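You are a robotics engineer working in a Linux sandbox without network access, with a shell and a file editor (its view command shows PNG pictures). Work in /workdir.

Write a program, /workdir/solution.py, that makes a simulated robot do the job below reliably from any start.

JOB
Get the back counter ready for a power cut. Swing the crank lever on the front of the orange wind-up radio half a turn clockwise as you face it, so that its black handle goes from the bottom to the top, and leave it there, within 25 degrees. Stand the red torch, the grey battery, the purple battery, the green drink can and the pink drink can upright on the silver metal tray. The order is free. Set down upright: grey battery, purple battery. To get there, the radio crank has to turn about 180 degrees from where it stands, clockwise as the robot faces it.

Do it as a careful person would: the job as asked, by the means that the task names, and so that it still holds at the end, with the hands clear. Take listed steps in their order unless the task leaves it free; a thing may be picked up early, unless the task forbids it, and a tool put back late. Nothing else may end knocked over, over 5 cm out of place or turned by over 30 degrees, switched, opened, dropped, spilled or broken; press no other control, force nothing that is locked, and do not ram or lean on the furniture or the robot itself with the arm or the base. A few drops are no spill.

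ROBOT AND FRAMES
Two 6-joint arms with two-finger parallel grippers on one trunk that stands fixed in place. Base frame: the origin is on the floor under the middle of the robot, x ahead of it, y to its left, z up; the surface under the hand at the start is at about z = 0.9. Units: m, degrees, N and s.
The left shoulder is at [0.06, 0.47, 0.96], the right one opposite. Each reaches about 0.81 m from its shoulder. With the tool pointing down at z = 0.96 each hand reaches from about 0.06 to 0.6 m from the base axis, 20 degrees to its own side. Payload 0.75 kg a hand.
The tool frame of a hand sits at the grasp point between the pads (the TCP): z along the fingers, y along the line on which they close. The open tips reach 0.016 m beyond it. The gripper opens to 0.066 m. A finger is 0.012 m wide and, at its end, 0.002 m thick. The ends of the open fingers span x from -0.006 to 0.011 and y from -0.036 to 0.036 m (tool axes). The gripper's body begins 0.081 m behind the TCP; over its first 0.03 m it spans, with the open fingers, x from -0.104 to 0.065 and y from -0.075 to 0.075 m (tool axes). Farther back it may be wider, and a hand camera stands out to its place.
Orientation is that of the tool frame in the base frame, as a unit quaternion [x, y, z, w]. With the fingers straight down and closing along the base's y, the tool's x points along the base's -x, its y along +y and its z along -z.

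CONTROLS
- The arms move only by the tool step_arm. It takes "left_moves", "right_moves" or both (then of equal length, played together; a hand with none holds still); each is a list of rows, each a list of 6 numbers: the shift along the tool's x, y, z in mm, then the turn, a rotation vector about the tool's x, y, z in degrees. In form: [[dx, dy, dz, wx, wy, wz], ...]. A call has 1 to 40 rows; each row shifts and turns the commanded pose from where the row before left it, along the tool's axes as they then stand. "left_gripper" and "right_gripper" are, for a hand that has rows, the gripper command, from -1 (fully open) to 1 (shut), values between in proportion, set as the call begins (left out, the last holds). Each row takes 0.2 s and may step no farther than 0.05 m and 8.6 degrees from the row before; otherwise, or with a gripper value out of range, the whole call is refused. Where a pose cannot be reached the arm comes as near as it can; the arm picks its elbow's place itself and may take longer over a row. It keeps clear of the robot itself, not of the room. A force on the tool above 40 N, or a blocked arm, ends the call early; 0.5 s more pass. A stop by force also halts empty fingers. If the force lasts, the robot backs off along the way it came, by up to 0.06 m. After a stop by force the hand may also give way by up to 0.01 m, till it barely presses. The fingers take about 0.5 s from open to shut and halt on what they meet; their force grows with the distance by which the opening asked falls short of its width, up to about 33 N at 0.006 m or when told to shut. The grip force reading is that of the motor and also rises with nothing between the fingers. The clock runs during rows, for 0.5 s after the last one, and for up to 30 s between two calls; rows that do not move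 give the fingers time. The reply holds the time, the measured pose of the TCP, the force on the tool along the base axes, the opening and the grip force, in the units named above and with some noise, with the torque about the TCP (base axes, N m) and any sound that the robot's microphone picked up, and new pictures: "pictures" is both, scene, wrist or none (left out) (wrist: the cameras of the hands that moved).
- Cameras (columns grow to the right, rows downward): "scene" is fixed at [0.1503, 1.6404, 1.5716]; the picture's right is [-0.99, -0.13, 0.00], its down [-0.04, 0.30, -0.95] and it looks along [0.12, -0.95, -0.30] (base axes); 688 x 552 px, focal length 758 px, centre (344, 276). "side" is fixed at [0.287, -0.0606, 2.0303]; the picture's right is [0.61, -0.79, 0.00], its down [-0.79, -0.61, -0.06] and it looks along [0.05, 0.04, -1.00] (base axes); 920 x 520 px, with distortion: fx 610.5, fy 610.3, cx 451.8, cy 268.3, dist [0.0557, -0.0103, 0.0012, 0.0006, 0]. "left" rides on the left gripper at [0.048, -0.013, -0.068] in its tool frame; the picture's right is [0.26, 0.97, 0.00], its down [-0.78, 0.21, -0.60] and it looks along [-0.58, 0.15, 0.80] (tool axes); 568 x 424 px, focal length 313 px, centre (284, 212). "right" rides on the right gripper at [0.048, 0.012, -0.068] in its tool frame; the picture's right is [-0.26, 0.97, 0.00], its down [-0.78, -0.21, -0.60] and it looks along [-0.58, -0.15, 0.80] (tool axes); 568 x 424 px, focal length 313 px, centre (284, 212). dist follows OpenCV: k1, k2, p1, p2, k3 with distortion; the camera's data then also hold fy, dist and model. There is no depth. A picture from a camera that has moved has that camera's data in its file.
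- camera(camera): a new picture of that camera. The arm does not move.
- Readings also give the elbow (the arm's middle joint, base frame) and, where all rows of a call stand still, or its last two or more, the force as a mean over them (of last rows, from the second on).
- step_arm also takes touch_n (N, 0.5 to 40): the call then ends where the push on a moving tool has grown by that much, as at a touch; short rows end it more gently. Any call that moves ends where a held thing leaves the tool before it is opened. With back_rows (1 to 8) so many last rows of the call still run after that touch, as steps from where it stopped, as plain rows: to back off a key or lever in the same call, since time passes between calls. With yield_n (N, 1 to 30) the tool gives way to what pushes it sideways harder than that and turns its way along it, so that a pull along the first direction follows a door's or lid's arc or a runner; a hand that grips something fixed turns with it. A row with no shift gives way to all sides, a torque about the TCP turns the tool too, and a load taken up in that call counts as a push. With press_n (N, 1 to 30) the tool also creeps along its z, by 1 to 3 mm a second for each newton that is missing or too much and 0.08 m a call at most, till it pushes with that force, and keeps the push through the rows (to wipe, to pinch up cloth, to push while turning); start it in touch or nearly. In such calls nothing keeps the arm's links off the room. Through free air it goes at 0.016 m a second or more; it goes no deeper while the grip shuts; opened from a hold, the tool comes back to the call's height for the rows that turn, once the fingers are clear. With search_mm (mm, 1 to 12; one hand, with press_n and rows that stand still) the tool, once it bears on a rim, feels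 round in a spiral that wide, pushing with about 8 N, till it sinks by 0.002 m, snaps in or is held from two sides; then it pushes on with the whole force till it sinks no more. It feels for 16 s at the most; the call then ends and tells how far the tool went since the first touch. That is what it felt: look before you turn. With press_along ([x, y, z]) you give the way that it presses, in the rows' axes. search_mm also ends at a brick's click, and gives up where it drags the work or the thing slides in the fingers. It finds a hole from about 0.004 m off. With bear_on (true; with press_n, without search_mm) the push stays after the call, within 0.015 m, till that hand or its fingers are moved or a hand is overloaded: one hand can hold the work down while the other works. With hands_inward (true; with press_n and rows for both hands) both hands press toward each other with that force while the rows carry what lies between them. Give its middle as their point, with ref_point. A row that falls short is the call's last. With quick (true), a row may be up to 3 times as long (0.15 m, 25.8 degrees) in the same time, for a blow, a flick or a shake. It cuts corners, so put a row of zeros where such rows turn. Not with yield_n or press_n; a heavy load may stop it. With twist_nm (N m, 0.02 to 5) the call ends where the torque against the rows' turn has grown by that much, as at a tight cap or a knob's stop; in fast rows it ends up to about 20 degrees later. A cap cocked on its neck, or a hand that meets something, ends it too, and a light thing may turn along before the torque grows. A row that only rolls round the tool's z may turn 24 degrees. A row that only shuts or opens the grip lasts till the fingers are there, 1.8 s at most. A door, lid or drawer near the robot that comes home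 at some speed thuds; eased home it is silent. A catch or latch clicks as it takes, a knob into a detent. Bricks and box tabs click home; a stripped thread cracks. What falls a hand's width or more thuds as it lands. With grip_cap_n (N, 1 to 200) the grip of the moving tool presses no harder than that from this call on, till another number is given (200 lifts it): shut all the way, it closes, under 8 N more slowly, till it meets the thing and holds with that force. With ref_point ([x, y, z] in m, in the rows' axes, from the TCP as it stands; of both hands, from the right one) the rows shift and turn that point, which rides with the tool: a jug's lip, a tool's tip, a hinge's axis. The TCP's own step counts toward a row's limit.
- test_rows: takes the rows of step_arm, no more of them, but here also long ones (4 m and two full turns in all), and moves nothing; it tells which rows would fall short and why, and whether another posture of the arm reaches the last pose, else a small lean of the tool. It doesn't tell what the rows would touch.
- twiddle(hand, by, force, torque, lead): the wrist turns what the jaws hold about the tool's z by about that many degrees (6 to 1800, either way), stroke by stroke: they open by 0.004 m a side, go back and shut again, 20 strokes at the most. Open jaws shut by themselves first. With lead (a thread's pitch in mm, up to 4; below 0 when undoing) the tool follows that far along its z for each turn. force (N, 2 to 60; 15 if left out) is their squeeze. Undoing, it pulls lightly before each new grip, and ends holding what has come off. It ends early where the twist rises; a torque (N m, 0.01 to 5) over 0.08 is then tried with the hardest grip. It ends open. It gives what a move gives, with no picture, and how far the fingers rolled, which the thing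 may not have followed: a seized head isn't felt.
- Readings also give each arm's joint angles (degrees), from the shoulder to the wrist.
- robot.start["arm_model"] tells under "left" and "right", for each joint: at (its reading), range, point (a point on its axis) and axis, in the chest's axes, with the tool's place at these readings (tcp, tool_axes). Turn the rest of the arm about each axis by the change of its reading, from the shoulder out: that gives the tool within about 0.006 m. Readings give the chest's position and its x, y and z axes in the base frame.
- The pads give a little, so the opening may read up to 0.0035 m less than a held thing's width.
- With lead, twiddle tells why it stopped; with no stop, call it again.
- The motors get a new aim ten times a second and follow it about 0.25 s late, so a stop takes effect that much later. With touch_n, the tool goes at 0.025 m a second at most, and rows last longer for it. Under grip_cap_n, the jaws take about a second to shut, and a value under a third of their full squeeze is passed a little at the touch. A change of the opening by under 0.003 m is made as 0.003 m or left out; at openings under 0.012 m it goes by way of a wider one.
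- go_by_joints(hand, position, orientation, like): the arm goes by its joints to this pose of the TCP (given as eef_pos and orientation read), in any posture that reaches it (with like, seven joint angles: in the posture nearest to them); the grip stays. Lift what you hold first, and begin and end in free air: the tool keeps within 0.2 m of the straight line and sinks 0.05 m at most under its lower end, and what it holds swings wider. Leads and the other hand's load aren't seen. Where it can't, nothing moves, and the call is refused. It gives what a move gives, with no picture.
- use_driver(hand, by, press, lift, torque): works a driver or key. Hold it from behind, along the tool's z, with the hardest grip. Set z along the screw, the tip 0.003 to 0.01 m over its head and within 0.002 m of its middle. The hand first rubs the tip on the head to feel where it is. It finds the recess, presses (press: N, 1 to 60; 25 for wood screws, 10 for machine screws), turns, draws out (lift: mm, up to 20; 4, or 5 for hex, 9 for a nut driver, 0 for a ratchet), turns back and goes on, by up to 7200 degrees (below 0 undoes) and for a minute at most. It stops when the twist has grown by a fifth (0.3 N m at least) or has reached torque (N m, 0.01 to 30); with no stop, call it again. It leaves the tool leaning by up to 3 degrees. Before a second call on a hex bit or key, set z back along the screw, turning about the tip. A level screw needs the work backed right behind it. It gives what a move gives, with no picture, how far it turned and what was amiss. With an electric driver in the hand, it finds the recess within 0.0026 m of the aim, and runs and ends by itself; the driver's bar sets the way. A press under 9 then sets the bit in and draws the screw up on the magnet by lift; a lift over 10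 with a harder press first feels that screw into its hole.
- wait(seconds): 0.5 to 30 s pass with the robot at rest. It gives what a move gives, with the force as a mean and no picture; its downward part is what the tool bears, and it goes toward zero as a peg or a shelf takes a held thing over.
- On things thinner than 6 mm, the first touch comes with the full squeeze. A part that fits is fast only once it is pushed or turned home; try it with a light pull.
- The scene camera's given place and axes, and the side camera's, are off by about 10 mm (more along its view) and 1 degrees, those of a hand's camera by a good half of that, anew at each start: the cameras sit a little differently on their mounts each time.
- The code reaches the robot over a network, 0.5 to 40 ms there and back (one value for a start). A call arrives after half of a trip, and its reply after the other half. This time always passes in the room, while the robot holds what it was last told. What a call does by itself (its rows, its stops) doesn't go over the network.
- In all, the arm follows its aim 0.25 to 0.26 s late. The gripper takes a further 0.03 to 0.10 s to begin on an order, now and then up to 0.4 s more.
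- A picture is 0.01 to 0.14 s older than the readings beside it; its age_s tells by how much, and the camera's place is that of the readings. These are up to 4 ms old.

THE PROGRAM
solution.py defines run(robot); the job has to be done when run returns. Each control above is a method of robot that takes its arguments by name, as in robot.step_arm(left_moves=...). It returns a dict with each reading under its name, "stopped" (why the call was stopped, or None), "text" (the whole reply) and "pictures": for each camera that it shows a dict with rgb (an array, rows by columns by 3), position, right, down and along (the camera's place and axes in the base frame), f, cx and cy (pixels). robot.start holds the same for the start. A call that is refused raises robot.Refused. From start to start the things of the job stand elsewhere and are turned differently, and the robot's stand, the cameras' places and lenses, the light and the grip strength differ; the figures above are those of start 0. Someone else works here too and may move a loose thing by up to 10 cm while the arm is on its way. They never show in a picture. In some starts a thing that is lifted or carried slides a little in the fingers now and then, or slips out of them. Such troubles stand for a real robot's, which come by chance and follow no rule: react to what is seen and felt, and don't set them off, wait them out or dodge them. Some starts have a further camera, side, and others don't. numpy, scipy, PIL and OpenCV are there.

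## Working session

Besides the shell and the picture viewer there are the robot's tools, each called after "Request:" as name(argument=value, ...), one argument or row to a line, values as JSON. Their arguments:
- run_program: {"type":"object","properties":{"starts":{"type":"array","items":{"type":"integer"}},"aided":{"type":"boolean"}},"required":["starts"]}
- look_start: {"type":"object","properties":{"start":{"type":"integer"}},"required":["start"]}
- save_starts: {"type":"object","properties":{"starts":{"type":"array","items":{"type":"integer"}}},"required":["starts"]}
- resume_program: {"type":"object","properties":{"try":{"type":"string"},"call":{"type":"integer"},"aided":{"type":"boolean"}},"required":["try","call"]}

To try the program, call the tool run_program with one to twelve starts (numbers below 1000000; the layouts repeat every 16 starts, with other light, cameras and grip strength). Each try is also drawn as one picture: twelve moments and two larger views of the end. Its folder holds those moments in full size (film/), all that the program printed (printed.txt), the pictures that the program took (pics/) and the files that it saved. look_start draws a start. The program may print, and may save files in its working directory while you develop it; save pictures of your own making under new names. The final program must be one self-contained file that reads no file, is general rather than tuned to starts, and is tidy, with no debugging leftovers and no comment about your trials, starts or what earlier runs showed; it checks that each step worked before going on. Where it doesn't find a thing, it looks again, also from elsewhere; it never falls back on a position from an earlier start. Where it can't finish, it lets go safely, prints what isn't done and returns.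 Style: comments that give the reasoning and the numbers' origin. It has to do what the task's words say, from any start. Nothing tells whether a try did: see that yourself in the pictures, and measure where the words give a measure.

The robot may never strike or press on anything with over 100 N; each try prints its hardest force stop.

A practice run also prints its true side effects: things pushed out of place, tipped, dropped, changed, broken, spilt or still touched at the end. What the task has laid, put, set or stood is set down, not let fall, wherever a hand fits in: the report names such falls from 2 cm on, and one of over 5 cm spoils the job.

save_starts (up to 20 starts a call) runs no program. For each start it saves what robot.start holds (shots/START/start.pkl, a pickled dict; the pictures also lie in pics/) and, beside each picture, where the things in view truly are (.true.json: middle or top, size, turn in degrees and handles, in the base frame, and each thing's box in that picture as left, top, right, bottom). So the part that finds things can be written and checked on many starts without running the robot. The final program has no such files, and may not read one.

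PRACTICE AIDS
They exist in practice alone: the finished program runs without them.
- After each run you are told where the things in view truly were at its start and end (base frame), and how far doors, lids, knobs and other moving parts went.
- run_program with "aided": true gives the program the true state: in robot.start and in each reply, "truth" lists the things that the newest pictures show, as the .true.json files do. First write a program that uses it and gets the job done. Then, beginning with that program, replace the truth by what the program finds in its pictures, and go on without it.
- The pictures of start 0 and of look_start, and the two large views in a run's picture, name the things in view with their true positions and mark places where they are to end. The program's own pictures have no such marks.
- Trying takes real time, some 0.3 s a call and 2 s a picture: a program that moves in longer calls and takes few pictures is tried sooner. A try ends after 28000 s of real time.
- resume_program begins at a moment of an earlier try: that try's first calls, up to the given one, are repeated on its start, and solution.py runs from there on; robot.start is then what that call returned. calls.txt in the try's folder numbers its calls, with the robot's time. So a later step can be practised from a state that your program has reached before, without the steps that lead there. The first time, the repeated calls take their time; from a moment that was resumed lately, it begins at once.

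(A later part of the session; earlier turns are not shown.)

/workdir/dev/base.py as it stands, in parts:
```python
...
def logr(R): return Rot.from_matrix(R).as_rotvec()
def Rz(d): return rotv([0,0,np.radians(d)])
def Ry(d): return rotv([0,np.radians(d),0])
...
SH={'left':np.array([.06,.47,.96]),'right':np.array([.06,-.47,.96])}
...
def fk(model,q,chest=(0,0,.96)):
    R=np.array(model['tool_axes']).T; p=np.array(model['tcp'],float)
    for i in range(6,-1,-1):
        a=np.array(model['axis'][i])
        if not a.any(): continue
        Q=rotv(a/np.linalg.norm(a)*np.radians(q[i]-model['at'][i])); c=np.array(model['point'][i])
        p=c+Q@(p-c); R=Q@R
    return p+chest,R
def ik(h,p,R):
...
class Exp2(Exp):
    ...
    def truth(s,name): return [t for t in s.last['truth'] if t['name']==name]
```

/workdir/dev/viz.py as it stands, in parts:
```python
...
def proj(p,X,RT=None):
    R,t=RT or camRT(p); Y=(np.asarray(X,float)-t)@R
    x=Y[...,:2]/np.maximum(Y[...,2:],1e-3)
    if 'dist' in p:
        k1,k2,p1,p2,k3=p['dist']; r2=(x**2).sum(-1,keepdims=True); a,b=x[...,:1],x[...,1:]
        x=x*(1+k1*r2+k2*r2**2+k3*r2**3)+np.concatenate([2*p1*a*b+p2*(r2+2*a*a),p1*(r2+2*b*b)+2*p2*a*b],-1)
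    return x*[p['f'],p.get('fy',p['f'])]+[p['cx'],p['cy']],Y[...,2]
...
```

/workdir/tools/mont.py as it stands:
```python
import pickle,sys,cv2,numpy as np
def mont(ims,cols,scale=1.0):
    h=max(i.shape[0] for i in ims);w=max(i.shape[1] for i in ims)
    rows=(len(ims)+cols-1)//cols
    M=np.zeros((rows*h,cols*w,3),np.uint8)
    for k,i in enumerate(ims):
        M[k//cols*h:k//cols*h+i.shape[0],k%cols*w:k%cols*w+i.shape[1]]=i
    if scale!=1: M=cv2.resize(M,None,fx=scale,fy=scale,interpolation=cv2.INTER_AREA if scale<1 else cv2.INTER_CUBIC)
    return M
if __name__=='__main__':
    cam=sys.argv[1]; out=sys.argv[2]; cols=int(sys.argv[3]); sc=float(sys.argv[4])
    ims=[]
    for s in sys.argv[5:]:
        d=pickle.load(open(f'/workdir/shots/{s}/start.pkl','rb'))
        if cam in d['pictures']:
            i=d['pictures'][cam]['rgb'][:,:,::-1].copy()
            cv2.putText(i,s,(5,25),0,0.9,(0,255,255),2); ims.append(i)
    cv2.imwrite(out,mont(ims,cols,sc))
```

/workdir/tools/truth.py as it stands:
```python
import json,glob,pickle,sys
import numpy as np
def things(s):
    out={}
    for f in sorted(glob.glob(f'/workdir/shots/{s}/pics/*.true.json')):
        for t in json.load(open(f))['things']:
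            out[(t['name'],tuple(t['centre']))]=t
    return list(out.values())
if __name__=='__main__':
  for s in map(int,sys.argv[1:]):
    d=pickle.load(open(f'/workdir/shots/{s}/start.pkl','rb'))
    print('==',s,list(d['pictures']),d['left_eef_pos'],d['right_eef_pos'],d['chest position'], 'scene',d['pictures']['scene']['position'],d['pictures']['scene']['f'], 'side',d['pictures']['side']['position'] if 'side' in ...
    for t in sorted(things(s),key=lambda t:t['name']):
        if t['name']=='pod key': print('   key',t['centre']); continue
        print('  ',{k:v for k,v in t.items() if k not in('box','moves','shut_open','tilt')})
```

View /workdir/view/a.png

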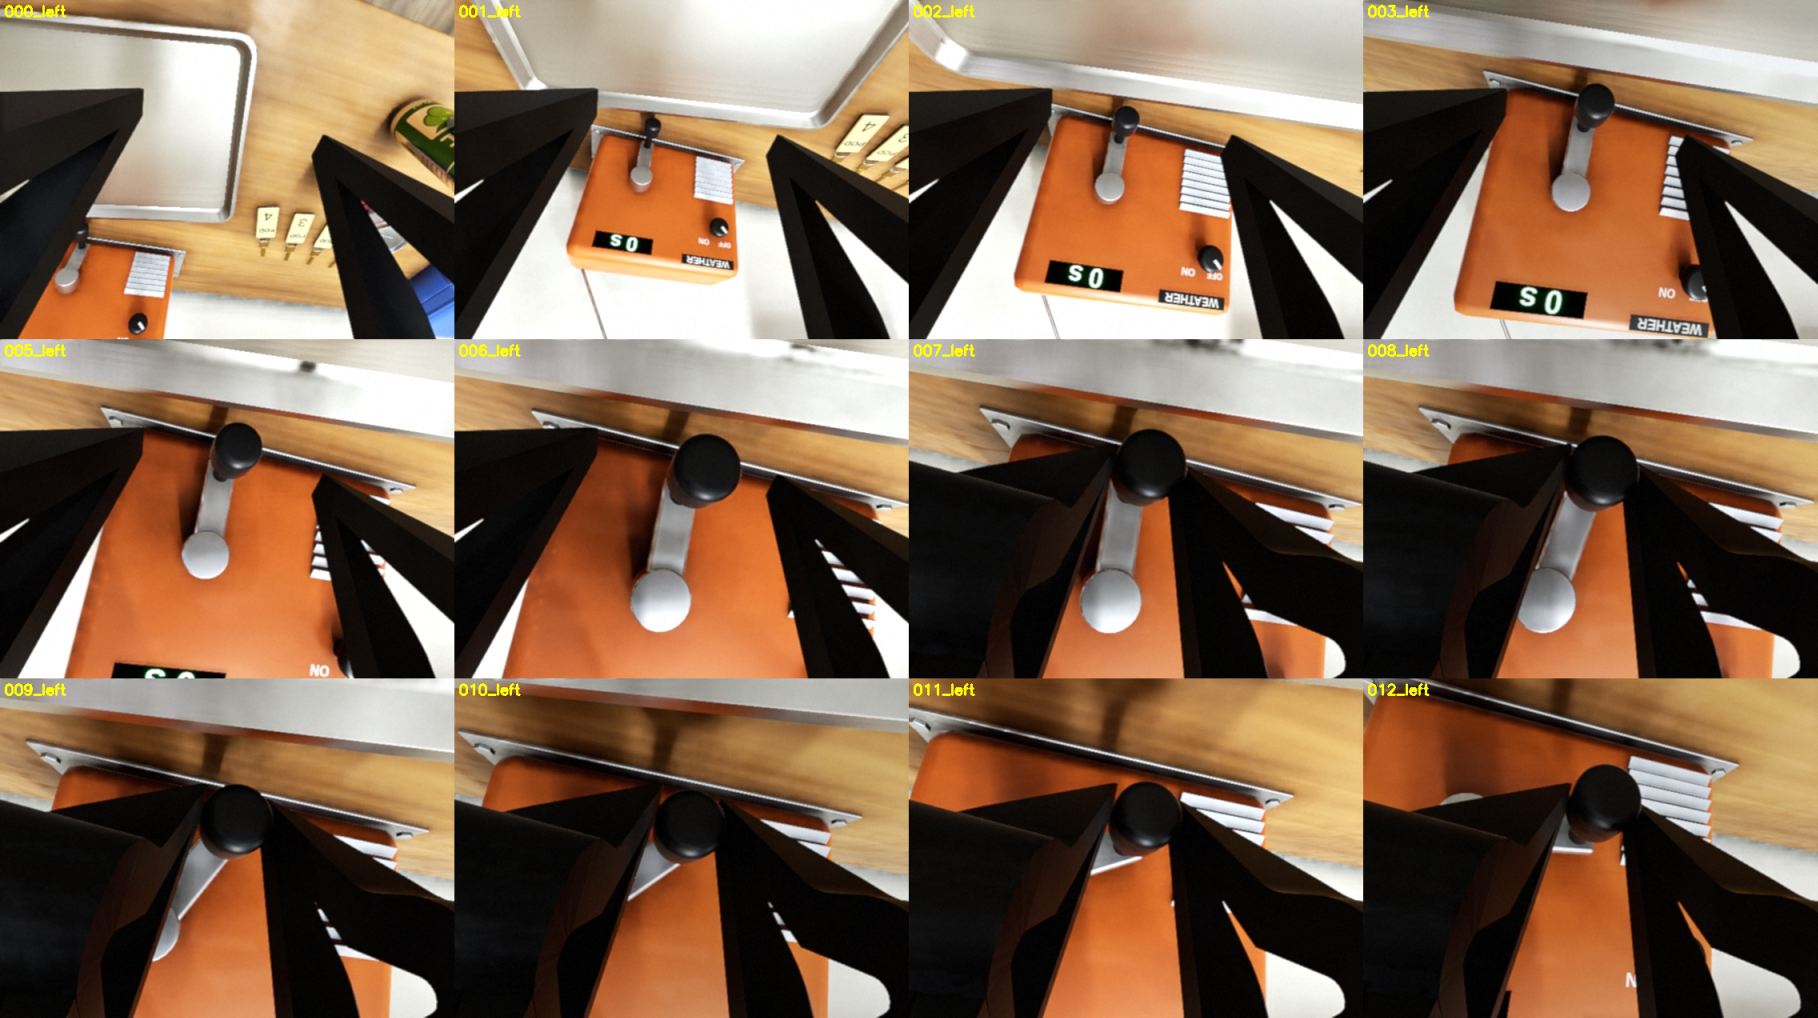

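View /workdir/view/b.png

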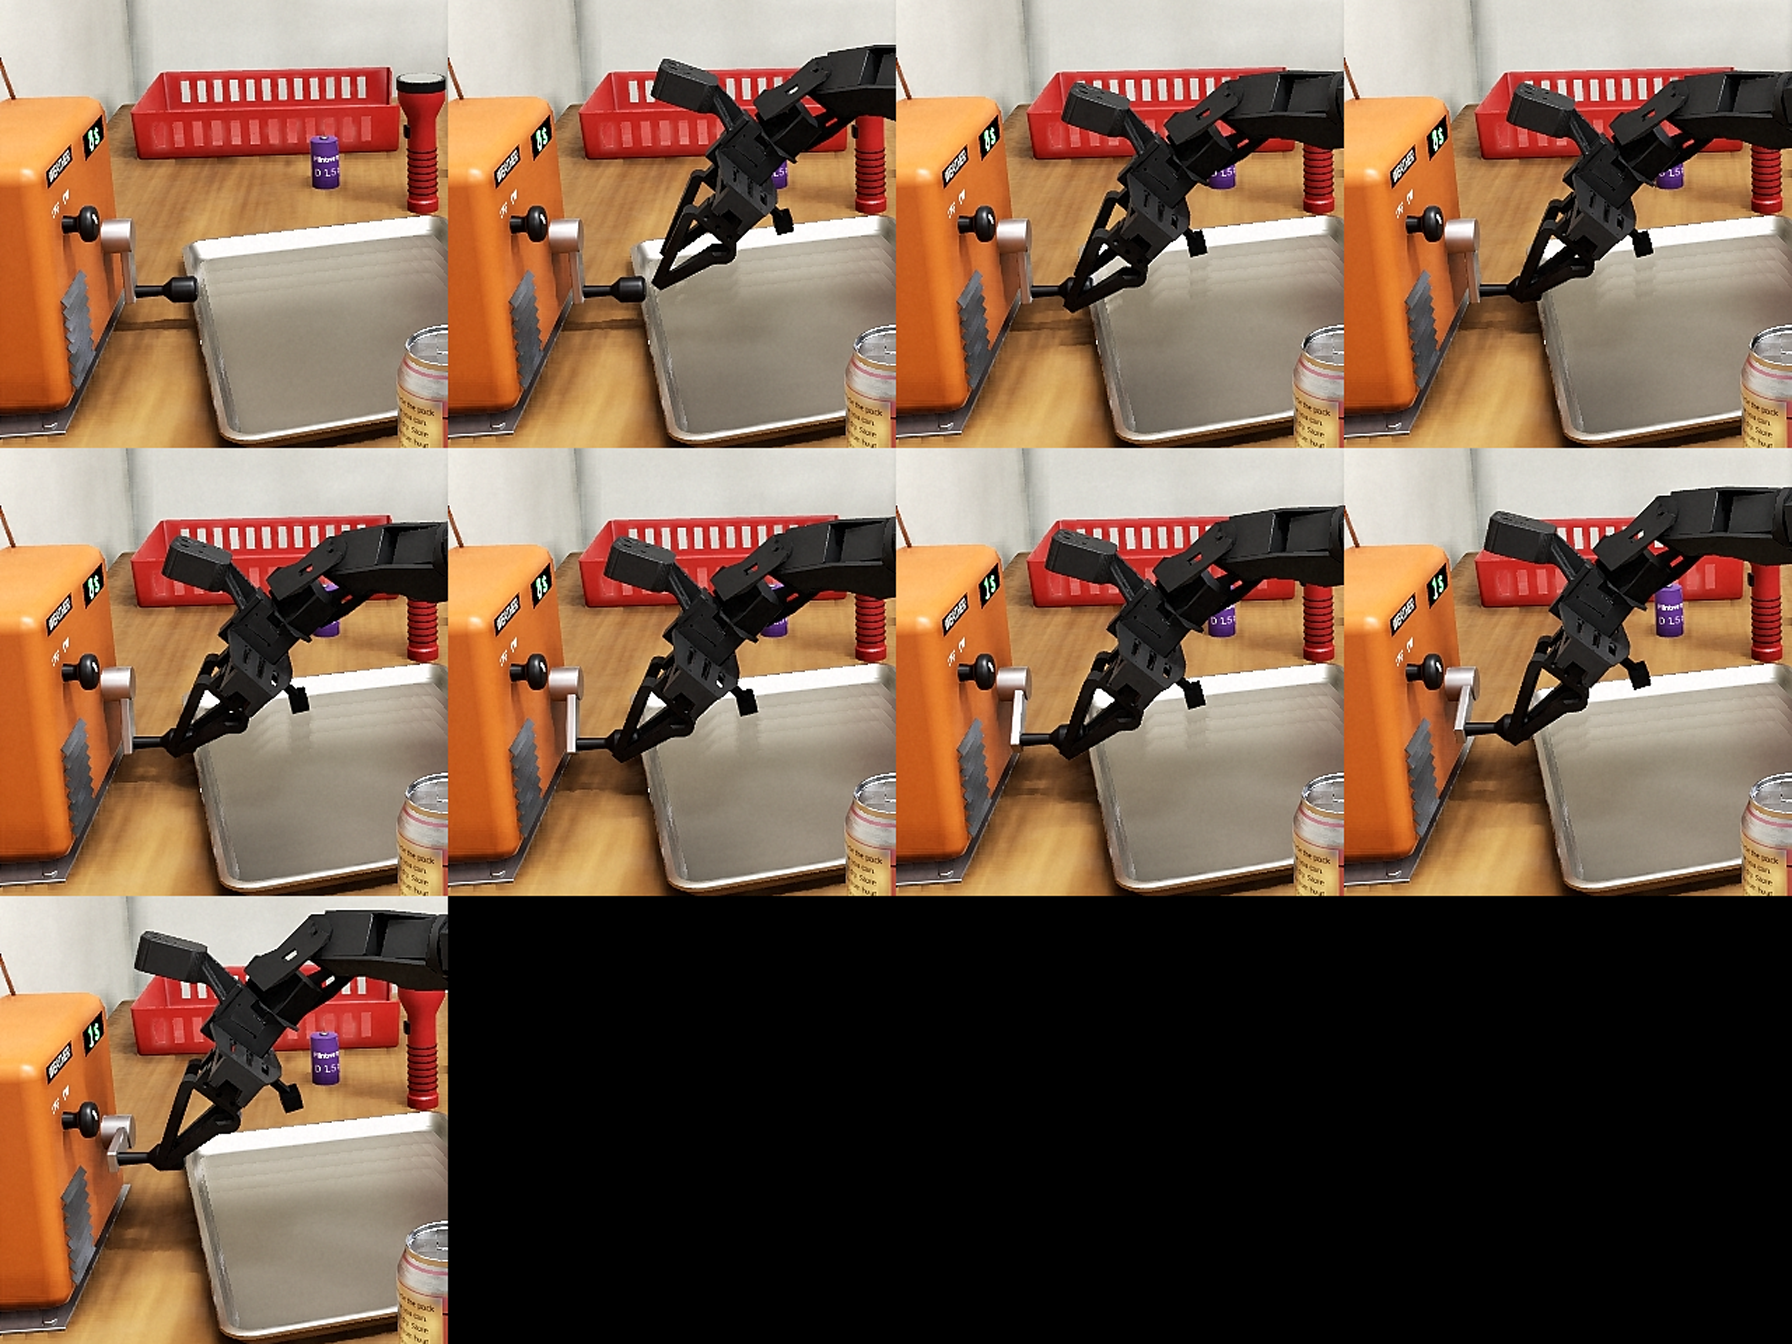

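```bash
cd /workdir; cat >> dev/base.py <<'E'
def jac(model,q):
    p,R=fk(model,q); J=[]
    for i in (0,1,3,4,5,6):
        d=np.array(q,float); d[i]+=.01
        p1,R1=fk(model,d); J.append(np.r_[p1-p,logr(R1@R.T)]/np.radians(.01))
    return np.array(J).T
E
cat > dev/k1.py <<'E'
from base import *
np.set_printoptions(suppress=True,linewidth=200)
log=pickle.load(open('/workdir/runs/004_start4/log.pkl','rb'))
m=log[0]['arm_model']['left']; h='left'; I=[0,1,3,4,5,6]
for d in log:
    q=np.array(d[h+'_joint angles']); J=jac(m,q)
    tau=J.T@np.r_[d[h+'_ft_force'],d[h+'_wrist_torque']]
    qm=ik(h,np.array(d[h+'_eef_pos']),Rot.from_quat(d[h+'_orientation']).as_matrix())
    qc=ik(h,*d['cmd'][h])
    print(d['tag'].ljust(6),'dq',(qc-qm)[I].round(2),'tau',(-tau).round(2),d[h+'_ft_force'],d.get(h+'_mean force'))
log=pickle.load(open('/workdir/runs/003_start0/log.pkl','rb'))
m=log[0]['arm_model']['left']
for d in log[:34]:
    if h+'_joint angles' not in d: continue
    q=np.array(d[h+'_joint angles']); J=jac(m,q)
    tau=J.T@np.r_[d[h+'_ft_force'],d[h+'_wrist_torque']]
    print(d['tag'].ljust(6),q[I],'tau',(-tau).round(2))
E
cd dev; python3 k1.py
```

```text
start  dq [0. 0. 0. 0. 0. 0.] tau [ 0.17  0.26  0.38  0.11  0.08 -0.  ] [0.7, 0.1, 1.1] None
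far    dq [ 0.    0.31 -0.31 -0.05 -0.53  0.06] tau [ 0.97 -1.75 -5.18 -0.27 -4.38  0.01] [-12.7, 13.3, -8.0] [-11.94, 12.66, -8.24]
mid    dq [-0.07 -0.05  1.01 -0.5  -0.72  0.62] tau [-0.36  2.17  2.44  0.3   0.73 -0.02] [2.9, -3.4, 5.1] [1.44, -2.62, 5.3]
near   dq [-0.19  0.26  0.01 -0.63 -0.6   0.57] tau [ 2.16 -0.57 -4.42 -0.54 -3.37 -0.06] [-12.5, 12.1, -1.0] [-12.96, 11.13, -1.16]
near   dq [-0.06  0.33 -0.25 -0.47 -0.41  0.36] tau [ 1.81 -0.6  -4.73 -0.46 -3.73  0.  ] [-15.5, 12.5, -0.5] [-14.63, 11.03, -0.75]
at     dq [-0.06  0.18  0.14 -0.58 -0.62  0.54] tau [ 0.97 -0.96 -4.81 -0.54 -3.64  0.04] [-17.8, 12.0, -0.7] [-17.04, 12.94, -0.82]
grip   dq [ 0.15  0.06  0.37 -0.71 -0.72  0.51] tau [ 1.49  0.18 -2.93 -0.19 -2.81 -0.02] [-12.0, 9.2, 1.2] [-13.13, 10.17, 1.53]
turn   dq [-0.87 -1.51  1.26  0.17  0.5   0.05] tau [-4.68  1.6   8.17  0.58  5.69 -0.04] [26.8, -24.1, 2.0] [26.27, -22.96, 1.95]
turn   dq [-1.   -2.69  0.95 -0.04  0.84  0.32] tau [-5.48 -3.6   5.55  0.01  5.85  0.12] [28.1, -24.7, -6.8] [28.53, -23.25, -5.96]
turn   dq [-0.75 -3.45 -0.33 -0.15  0.88  0.3 ] tau [-1.86 -9.06 -2.44 -0.72  1.74  0.17] [12.4, -9.2, -15.2] [12.58, -9.89, -15.13]
turn   dq [ 0.27 -3.23 -1.59 -0.6  -0.42  0.17] tau [  0.93 -10.96  -9.17  -1.37  -2.98   0.12] [-8.8, 6.6, -18.3] [-8.03, 7.08, -17.8]
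turn   dq [ 1.99 -0.62 -5.49  0.11  0.63 -0.3 ] tau [-1.61  5.7   6.29  0.69  2.92  0.  ] [11.1, -8.6, 10.5] None
start  [ 60.3  17.4  56.2  -0.1 107.1  60.3] tau [ 0.22 -0.21 -0.63  0.12 -0.47  0.03]
zero   [ 60.3  17.4  56.2  -0.1 107.1  60.3] tau [ 0.5  -0.81 -1.59  0.16 -0.85  0.03]
zero   [ 60.3  17.4  56.2  -0.1 107.1  60.3] tau [ 0.33 -0.85 -1.69  0.1  -0.92  0.03]
zero   [ 60.3  17.4  56.2  -0.1 107.1  60.3] tau [ 0.03 -0.7  -1.56 -0.01 -0.88  0.04]
zero   [ 60.3  17.4  56.2  -0.1 107.1  60.3] tau [ 0.1  -0.45 -1.43 -0.02 -0.92  0.01]
up     [ 60.3  26.1  28.7  -0.2 125.6  60.2] tau [-0.18 -2.84 -5.02 -0.11 -4.36  0.1 ]
view   [ 49.6  -2.   60.    0.3 122.2  -0.1] tau [-0.28  0.55  4.02 -0.09  3.07 -0.07]
view   [ 24.  -12.2  71.2   0.7 121.4  -0.7] tau [-0.35  0.23  3.82 -0.19  1.98 -0.01]
view   [ -1.9 -17.3  75.9   1.4 121.8  -1.4] tau [-0.34  0.22  3.53 -0.39  2.12  0.07]
view   [  6.5 -16.7  75.6   0.5 125.5  -1.3] tau [ 0.17 -0.22 -3.13  0.13 -1.06  0.14]
view   [  6.  -42.4 118.1   1.5  74.2  -2. ] tau [-0.34  0.56  4.21 -0.28  1.95  0.01]
view   [ 28.7 -14.9  97.6  -4.1  58.3   0.8] tau [ 0.26 -1.24 -5.13  0.08 -3.32  0.06]
view   [22.9  7.9 83.1 -2.4 34.7  0.1] tau [-0.48 -0.69 -4.82 -0.08 -3.14  0.03]
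view   [27.1 14.2 92.7 -5.3 18.3  2.1] tau [ 0.87  3.39  3.41  0.05  1.04 -0.08]
view   [ 27.1   3.5 105.7  -4.   32.1   0.4] tau [-0.19 -0.51  4.27  0.07  2.83  0.02]
view   [29.2 -3.6 75.9 -3.8 69.3  0.2] tau [ 0.26 -3.12 -4.45 -0.08 -1.87  0.  ]
view   [-11.4 -19.1  78.7   4.  111.6  -2.6] tau [-0.27 -2.06 -2.68 -0.04 -0.02 -0.05]
small  [-11.5 -19.1  78.1   4.  111.7  -2.7] tau [-0.27 -1.22 -2.67 -0.02 -0.72 -0.09]
small  [-11.5 -19.1  77.7   4.1 111.7  -2.7] tau [-0.36 -1.53 -4.19 -0.03 -1.45 -0.06]
small  [-11.6 -18.9  77.2   4.1 111.7  -2.7] tau [-0.34 -0.92 -4.28 -0.03 -1.99 -0.05]
small  [-11.6 -18.9  77.7   4.1 111.7  -2.7] tau [ 0.27  0.29  3.99  0.06  2.68 -0.07]
small  [-12.  -18.9  77.7   4.1 111.7  -3.1] tau [-0.33  0.03  2.53 -0.32  2.11 -0.08]
small  [-12.4 -18.9  77.7   4.2 111.8  -3.6] tau [-0.36  0.27  2.74 -0.29  2.03 -0.04]
small  [-13.1 -19.   77.9   4.3 111.8  -4.1] tau [ 0.09 -0.03  2.67 -0.02  2.   -0.07]
small  [-11.6 -19.   77.9   4.2 111.8  -2.8] tau [ 0.29 -1.09 -0.18  0.14  0.89  0.02]
small  [-11.6 -19.   77.7   4.2 112.2  -2.7] tau [-0.19 -1.92 -3.05 -0.05 -0.42  0.03]
small  [-11.6 -19.   77.2   4.2 112.6  -2.7] tau [-0.26 -1.78 -3.11 -0.09 -0.51 -0.02]
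small  [-11.6 -19.   76.5   4.2 113.1  -2.7] tau [-0.47 -1.43 -3.15 -0.25 -0.76  0.01]
small  [-11.6 -19.   77.3   4.2 112.3  -2.7] tau [ 0.06  0.52  3.49 -0.17  1.62 -0.02]
small  [-11.6 -19.   78.4   4.2 111.5  -2.7] tau [ 0.16  0.22  3.98 -0.1   2.11  0.01]
shut   [-11.6 -19.   78.4   4.2 111.5  -2.7] tau [-0.01 -1.73 -1.65  0.08  0.43 -0.01]
half   [-11.6 -19.   78.4   4.2 111.5  -2.7] tau [ 0.2  -1.51 -1.6   0.24  0.3   0.03]
```

```bash
cd /workdir/dev; cat > v2.py <<'E'
from viz import *
import truth
# rectify each thing onto the vertical plane through its axis (4 px per mm)
def rect(s,name,k=0,cam='scene'):
    d=pickle.load(open(f'/workdir/shots/{s}/start.pkl','rb')); p=d['pictures'][cam]
    t=[t for t in truth.things(s) if t['name']==name][k]; c=np.array(t['centre']); c[2]=.9
    v=c-p['position']; v[2]=0; v/=np.linalg.norm(v); u=np.cross(v,[0,0,1])
    a,b=np.meshgrid(np.arange(-55,55,.3)/1000,np.arange(185,-35,-.3)/1000)
    uv,_=proj(p,c+a[...,None]*u+b[...,None]*[0,0,1]); uv=np.float32(uv)
    im=cv2.remap(p['rgb'][:,:,::-1],uv[...,0],uv[...,1],cv2.INTER_CUBIC)
    for z in range(0,733,33): cv2.line(im,(0,int(round(z/33*10/.3))),(12,int(round(z/33*10/.3))),(0,255,255))
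    print(s,name,'elev',np.degrees(np.arctan2(p['position'][2]-.97,np.linalg.norm((c-p['position'])[:2]))))
    return im
ims=[rect(6,'torch'),rect(3,'torch'),rect(4,'drink can',1),rect(8,'drink can',1),rect(6,'torch battery')]
cv2.imwrite('/workdir/view/a.png',mont(ims,5))
E
python3 v2.py
```

```text
6 torch elev 23.46160807051057
3 torch elev 23.32157628297195
4 drink can elev 32.04017907519172
8 drink can elev 28.753101494925804
6 torch battery elev 24.681454385719732
```

View /workdir/view/a.png

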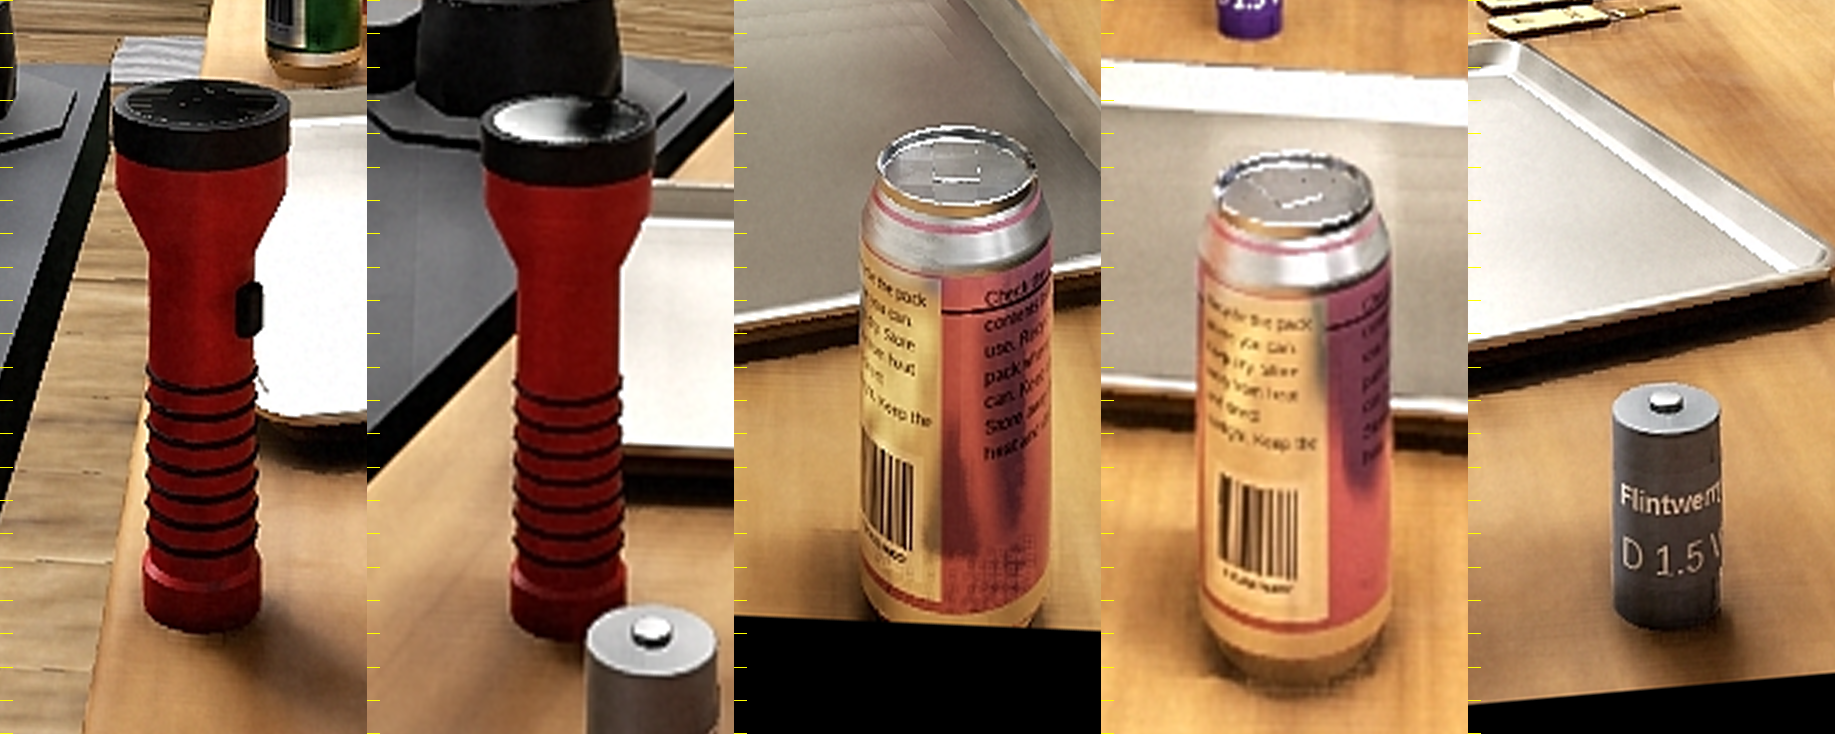

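```bash
cd /workdir/dev; cat > v3.py <<'E'
from viz import *
import truth
def warp(p,o,u,v,A,B,res):
    a,b=np.meshgrid(np.arange(*A,res)/1000,np.arange(*B,res)/1000)
    uv,_=proj(p,o+a[...,None]*u+b[...,None]*v); uv=np.float32(uv)
    im=cv2.remap(p['rgb'][:,:,::-1],uv[...,0],uv[...,1],cv2.INTER_CUBIC)
    return im
log=pickle.load(open('/workdir/runs/004_start4/log.pkl','rb'))
ims=[]
for k in(1,2):
    ims.append(warp(log[k]['pictures']['left'],np.array([.685,.14,.985]),np.array([0,-1,0]),np.array([0,0,-1]),(-200,100),(-130,120),.5))
d=pickle.load(open('/workdir/shots/2/start.pkl','rb'))
ims.append(warp(d['pictures']['scene'],np.array([.735,-.16,.985]),np.array([0,-1,0]),np.array([0,0,-1]),(-200,100),(-130,120),.5))
d=pickle.load(open('/workdir/shots/4/start.pkl','rb'))
ims.append(warp(d['pictures']['scene'],np.array([.685,.14,.985]),np.array([-1,0,0]),np.array([0,0,-1]),(-60,120),(-60,90),.3))
d=pickle.load(open('/workdir/shots/5/start.pkl','rb'))
t=[t for t in truth.things(5) if t['name']=='baking tray'][0]; a=np.radians(t['yaw'])
ims.append(warp(d['pictures']['side'],np.array(t['centre']),np.array([np.cos(a),np.sin(a),0]),np.array([np.sin(a),-np.cos(a),0]),(-240,240),(-200,200),.8))
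d=pickle.load(open('/workdir/shots/6/start.pkl','rb'))
ims.append(warp(d['pictures']['side'],np.array([.685,.09,1.08]),np.array([0,-1,0]),np.array([-1,0,0]),(-200,100),(-200,50),.5))
cv2.imwrite('/workdir/view/a.png',mont(ims,3))
E
python3 v3.py
```

```text
(no output)
```

View /workdir/view/a.png

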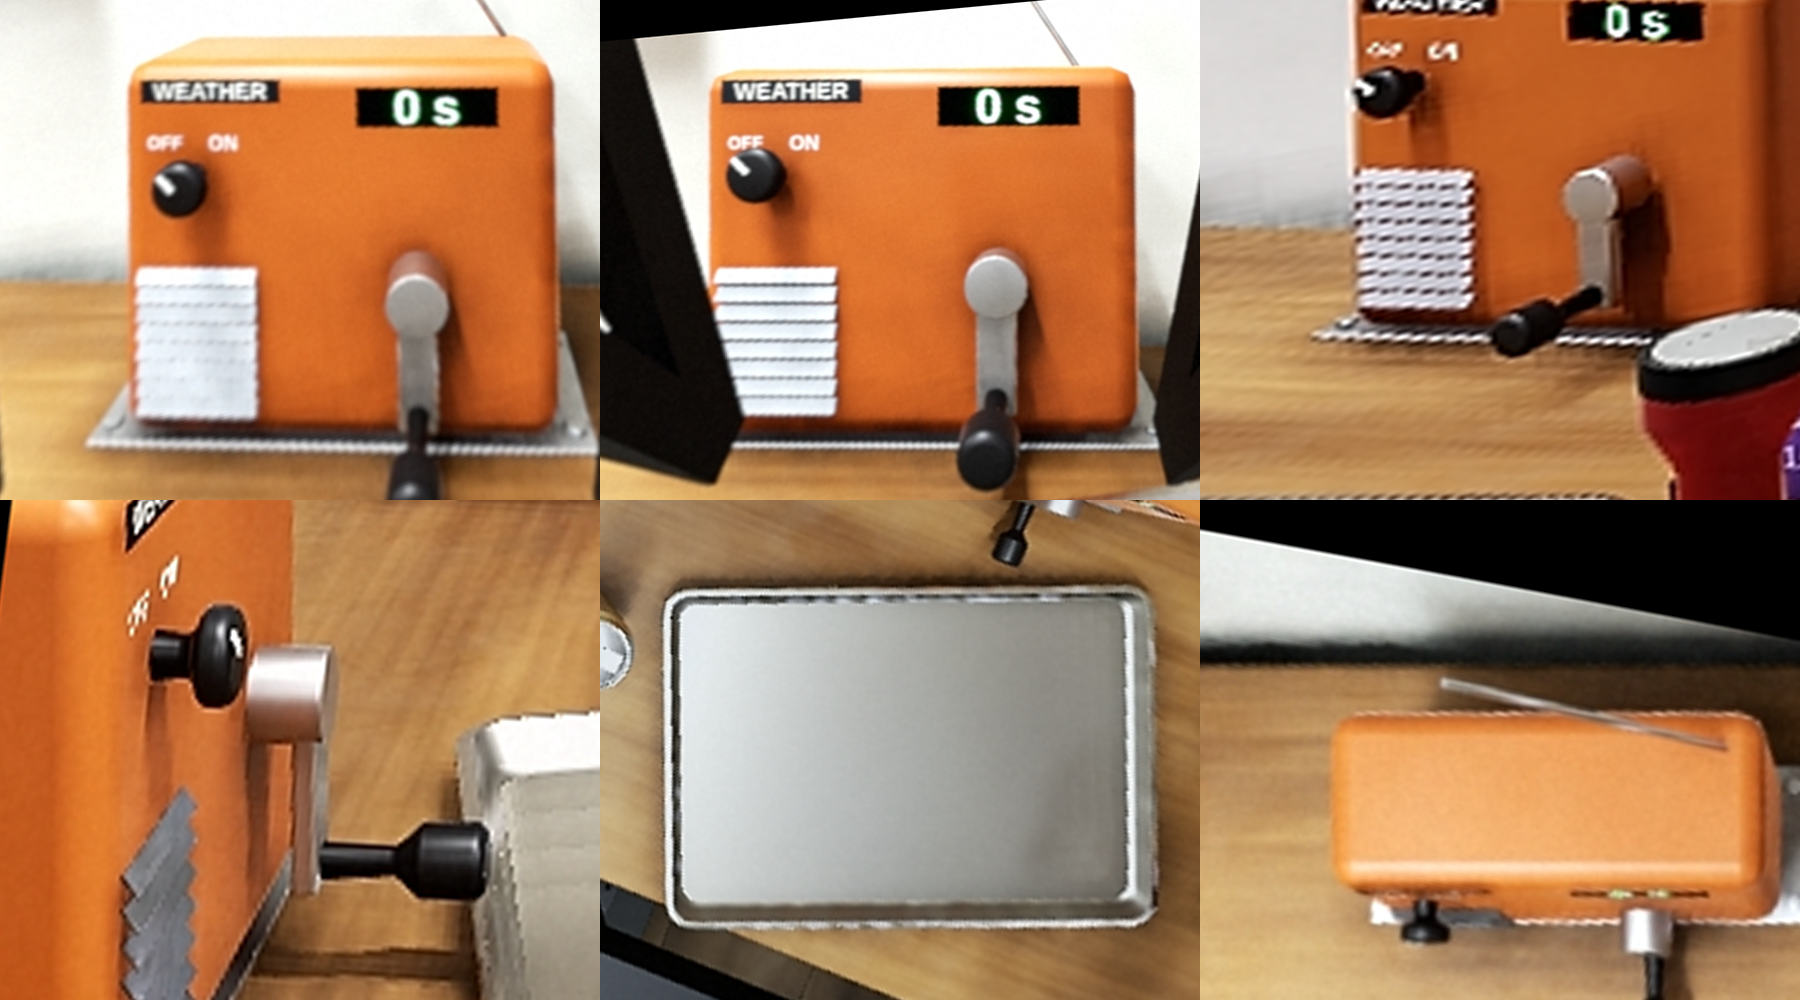

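```bash
cd /workdir; cat >> dev/base.py <<'E'

def hand_balls(h,width):
    s=1 if h=='right' else -1; w=width/2; B=[]
    for k in(-1,1):
        B+=[(.002,k*(w-.001),.009,.007),(.001,k*(w+.002),-.006,.008),(0,k*(w+.005),-.022,.011),(0,k*(w+.009),-.04,.015),(0,k*(w+.014),-.062,.021)]
        B+=[(-.008,k*.055,-.1,.024),(.016,k*.055,-.1,.022),(0,k*.025,-.105,.03)]
    B+=[(.053,s*.013,-.076,.016),(.042,s*.013,-.1,.016),(-.082,0,-.103,.03),(-.065,0,-.12,.028),(-.035,0,-.13,.025),(0,0,-.135,.035),(0,0,-.165,.035),(0,0,-.2,.035)]
    return np.array(B)
def balls(h,p,R,width):
    B=hand_balls(h,width); C=p+B[:,:3]@R.T; r=B[:,3]
    q=ik(h,p,R)
    if q is not None:
        s=1 if h=='right' else -1
        el=SH[h]+Rz(s*q[0])@Ry(q[1]+11.2)@[0,0,.3059]; w=p-.2*R[:,2]
        A=[w+(el-w)*t for t in np.linspace(.12,1,8)]+[SH[h]+(el-SH[h])*t for t in np.linspace(.4,.85,4)]
        C=np.r_[C,A]; r=np.r_[r,np.full(12,.035)]
    return C,r
E
cat > dev/v4.py <<'E'
from viz import *
from base import *
ims=[]
def draw(d,cam,h,crop,s):
    p=d['pictures'][cam]; im=cv2.resize(p['rgb'][:,:,::-1],None,fx=s,fy=s,interpolation=cv2.INTER_CUBIC)
    im=np.uint8(255*(im/255.)**.6)
    C,r=balls(h,np.array(d[h+'_eef_pos']),Rot.from_quat(d[h+'_orientation']).as_matrix(),d[h+'_width'])
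    u,z=proj(p,C)
    for a,b,c in zip(u,z,r): cv2.circle(im,tuple(np.int32(a*s)),int(c/b*p['f']*s),(0,255,0),1,cv2.LINE_AA)
    c=np.int32(proj(p,C[-14])[0]*s); x=max(0,c[0]-300); y=max(0,c[1]-250)
    ims.append(im[y:y+600,x:x+600])
log=pickle.load(open('/workdir/runs/004_start4/log.pkl','rb'))
draw(log[4],'scene','left',None,2)
draw(log[4],'side','left',None,3)
for s,cam,h,k in((7,'scene','left',4),(11,'side','left',3),(6,'scene','right',1.5),(32,'scene','left',5)):
    draw(pickle.load(open(f'/workdir/shots/{s}/start.pkl','rb')),cam,h,None,k)
cv2.imwrite('/workdir/view/a.png',mont(ims,3))
E
cd dev; python3 v4.py; python3 - <<'E'
import pickle
log=pickle.load(open('/workdir/runs/003_start0/log.pkl','rb'))
last=None
for i,d in enumerate(log):
    b=[t['centre'] for t in d.get('truth',[]) if t['name']=='torch battery']
    if b!=last: print(i,d['tag'],d.get('time'),b,d.get('right_eef_pos'))
    last=b
E
```

```text
0 start 0.0 [[0.308, -0.386, 0.93], [0.503, -0.314, 0.93]] [0.2592, -0.13, 1.1143]
46 view 62.5 [[0.308, -0.386, 0.93], [0.447, -0.277, 0.931]] [0.4933, -0.3455, 1.0202]
47 view 64.5 [[0.308, -0.386, 0.93], [0.429, -0.265, 0.93]] [0.4472, -0.3316, 1.2169]Traceback (most recent call last):
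  File "/workdir/dev/v4.py", line 14, in <module>
    draw(log[4],'side','left',None,3)
    ~~~~^^^^^^^^^^^^^^^^^^^^^^^^^^^^^
  File "/workdir/dev/v4.py", line 5, in draw
    p=d['pictures'][cam]; im=cv2.resize(p['rgb'][:,:,::-1],None,fx=s,fy=s,interpolation=cv2.INTER_CUBIC)
      ~~~~~~~~~~~~~^^^^^
KeyError: 'side'
```

View /workdir/view/a.png

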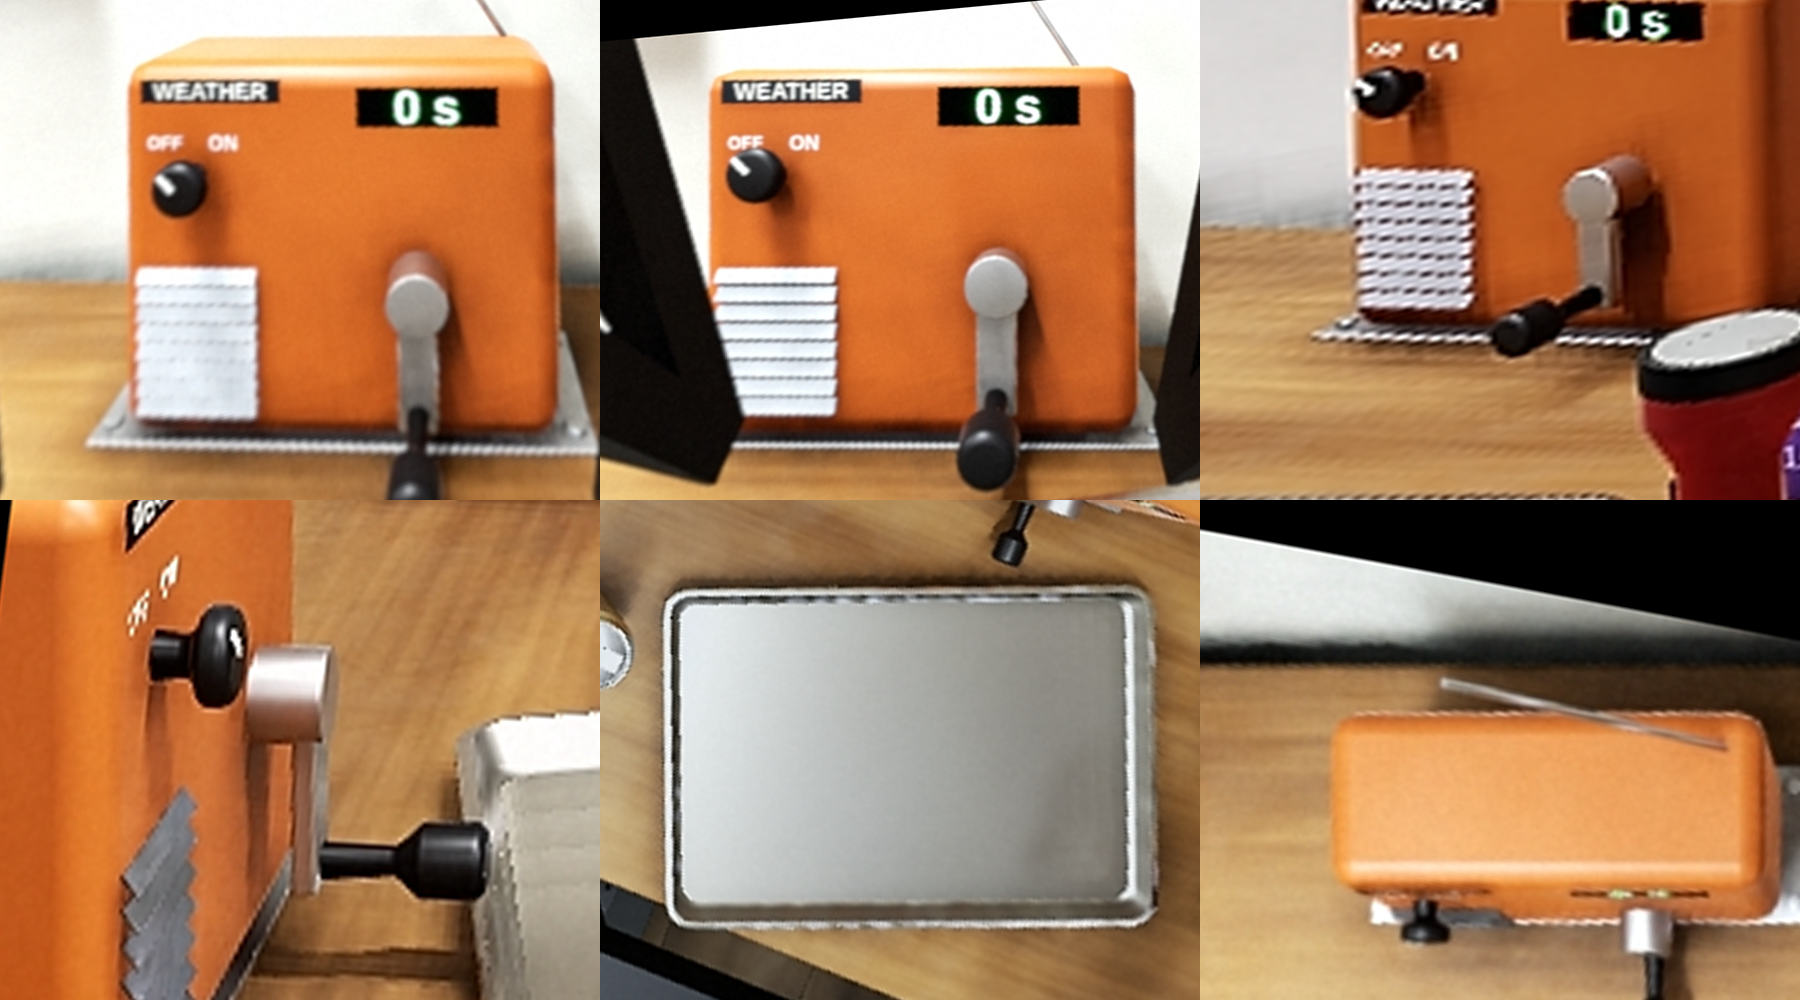

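```bash
cd /workdir/dev; sed -i "s/^draw(log\[4\],'side','left',None,3)/draw(log[10],'scene','left',None,2)/" v4.py; python3 v4.py
```

```text
(no output)
```

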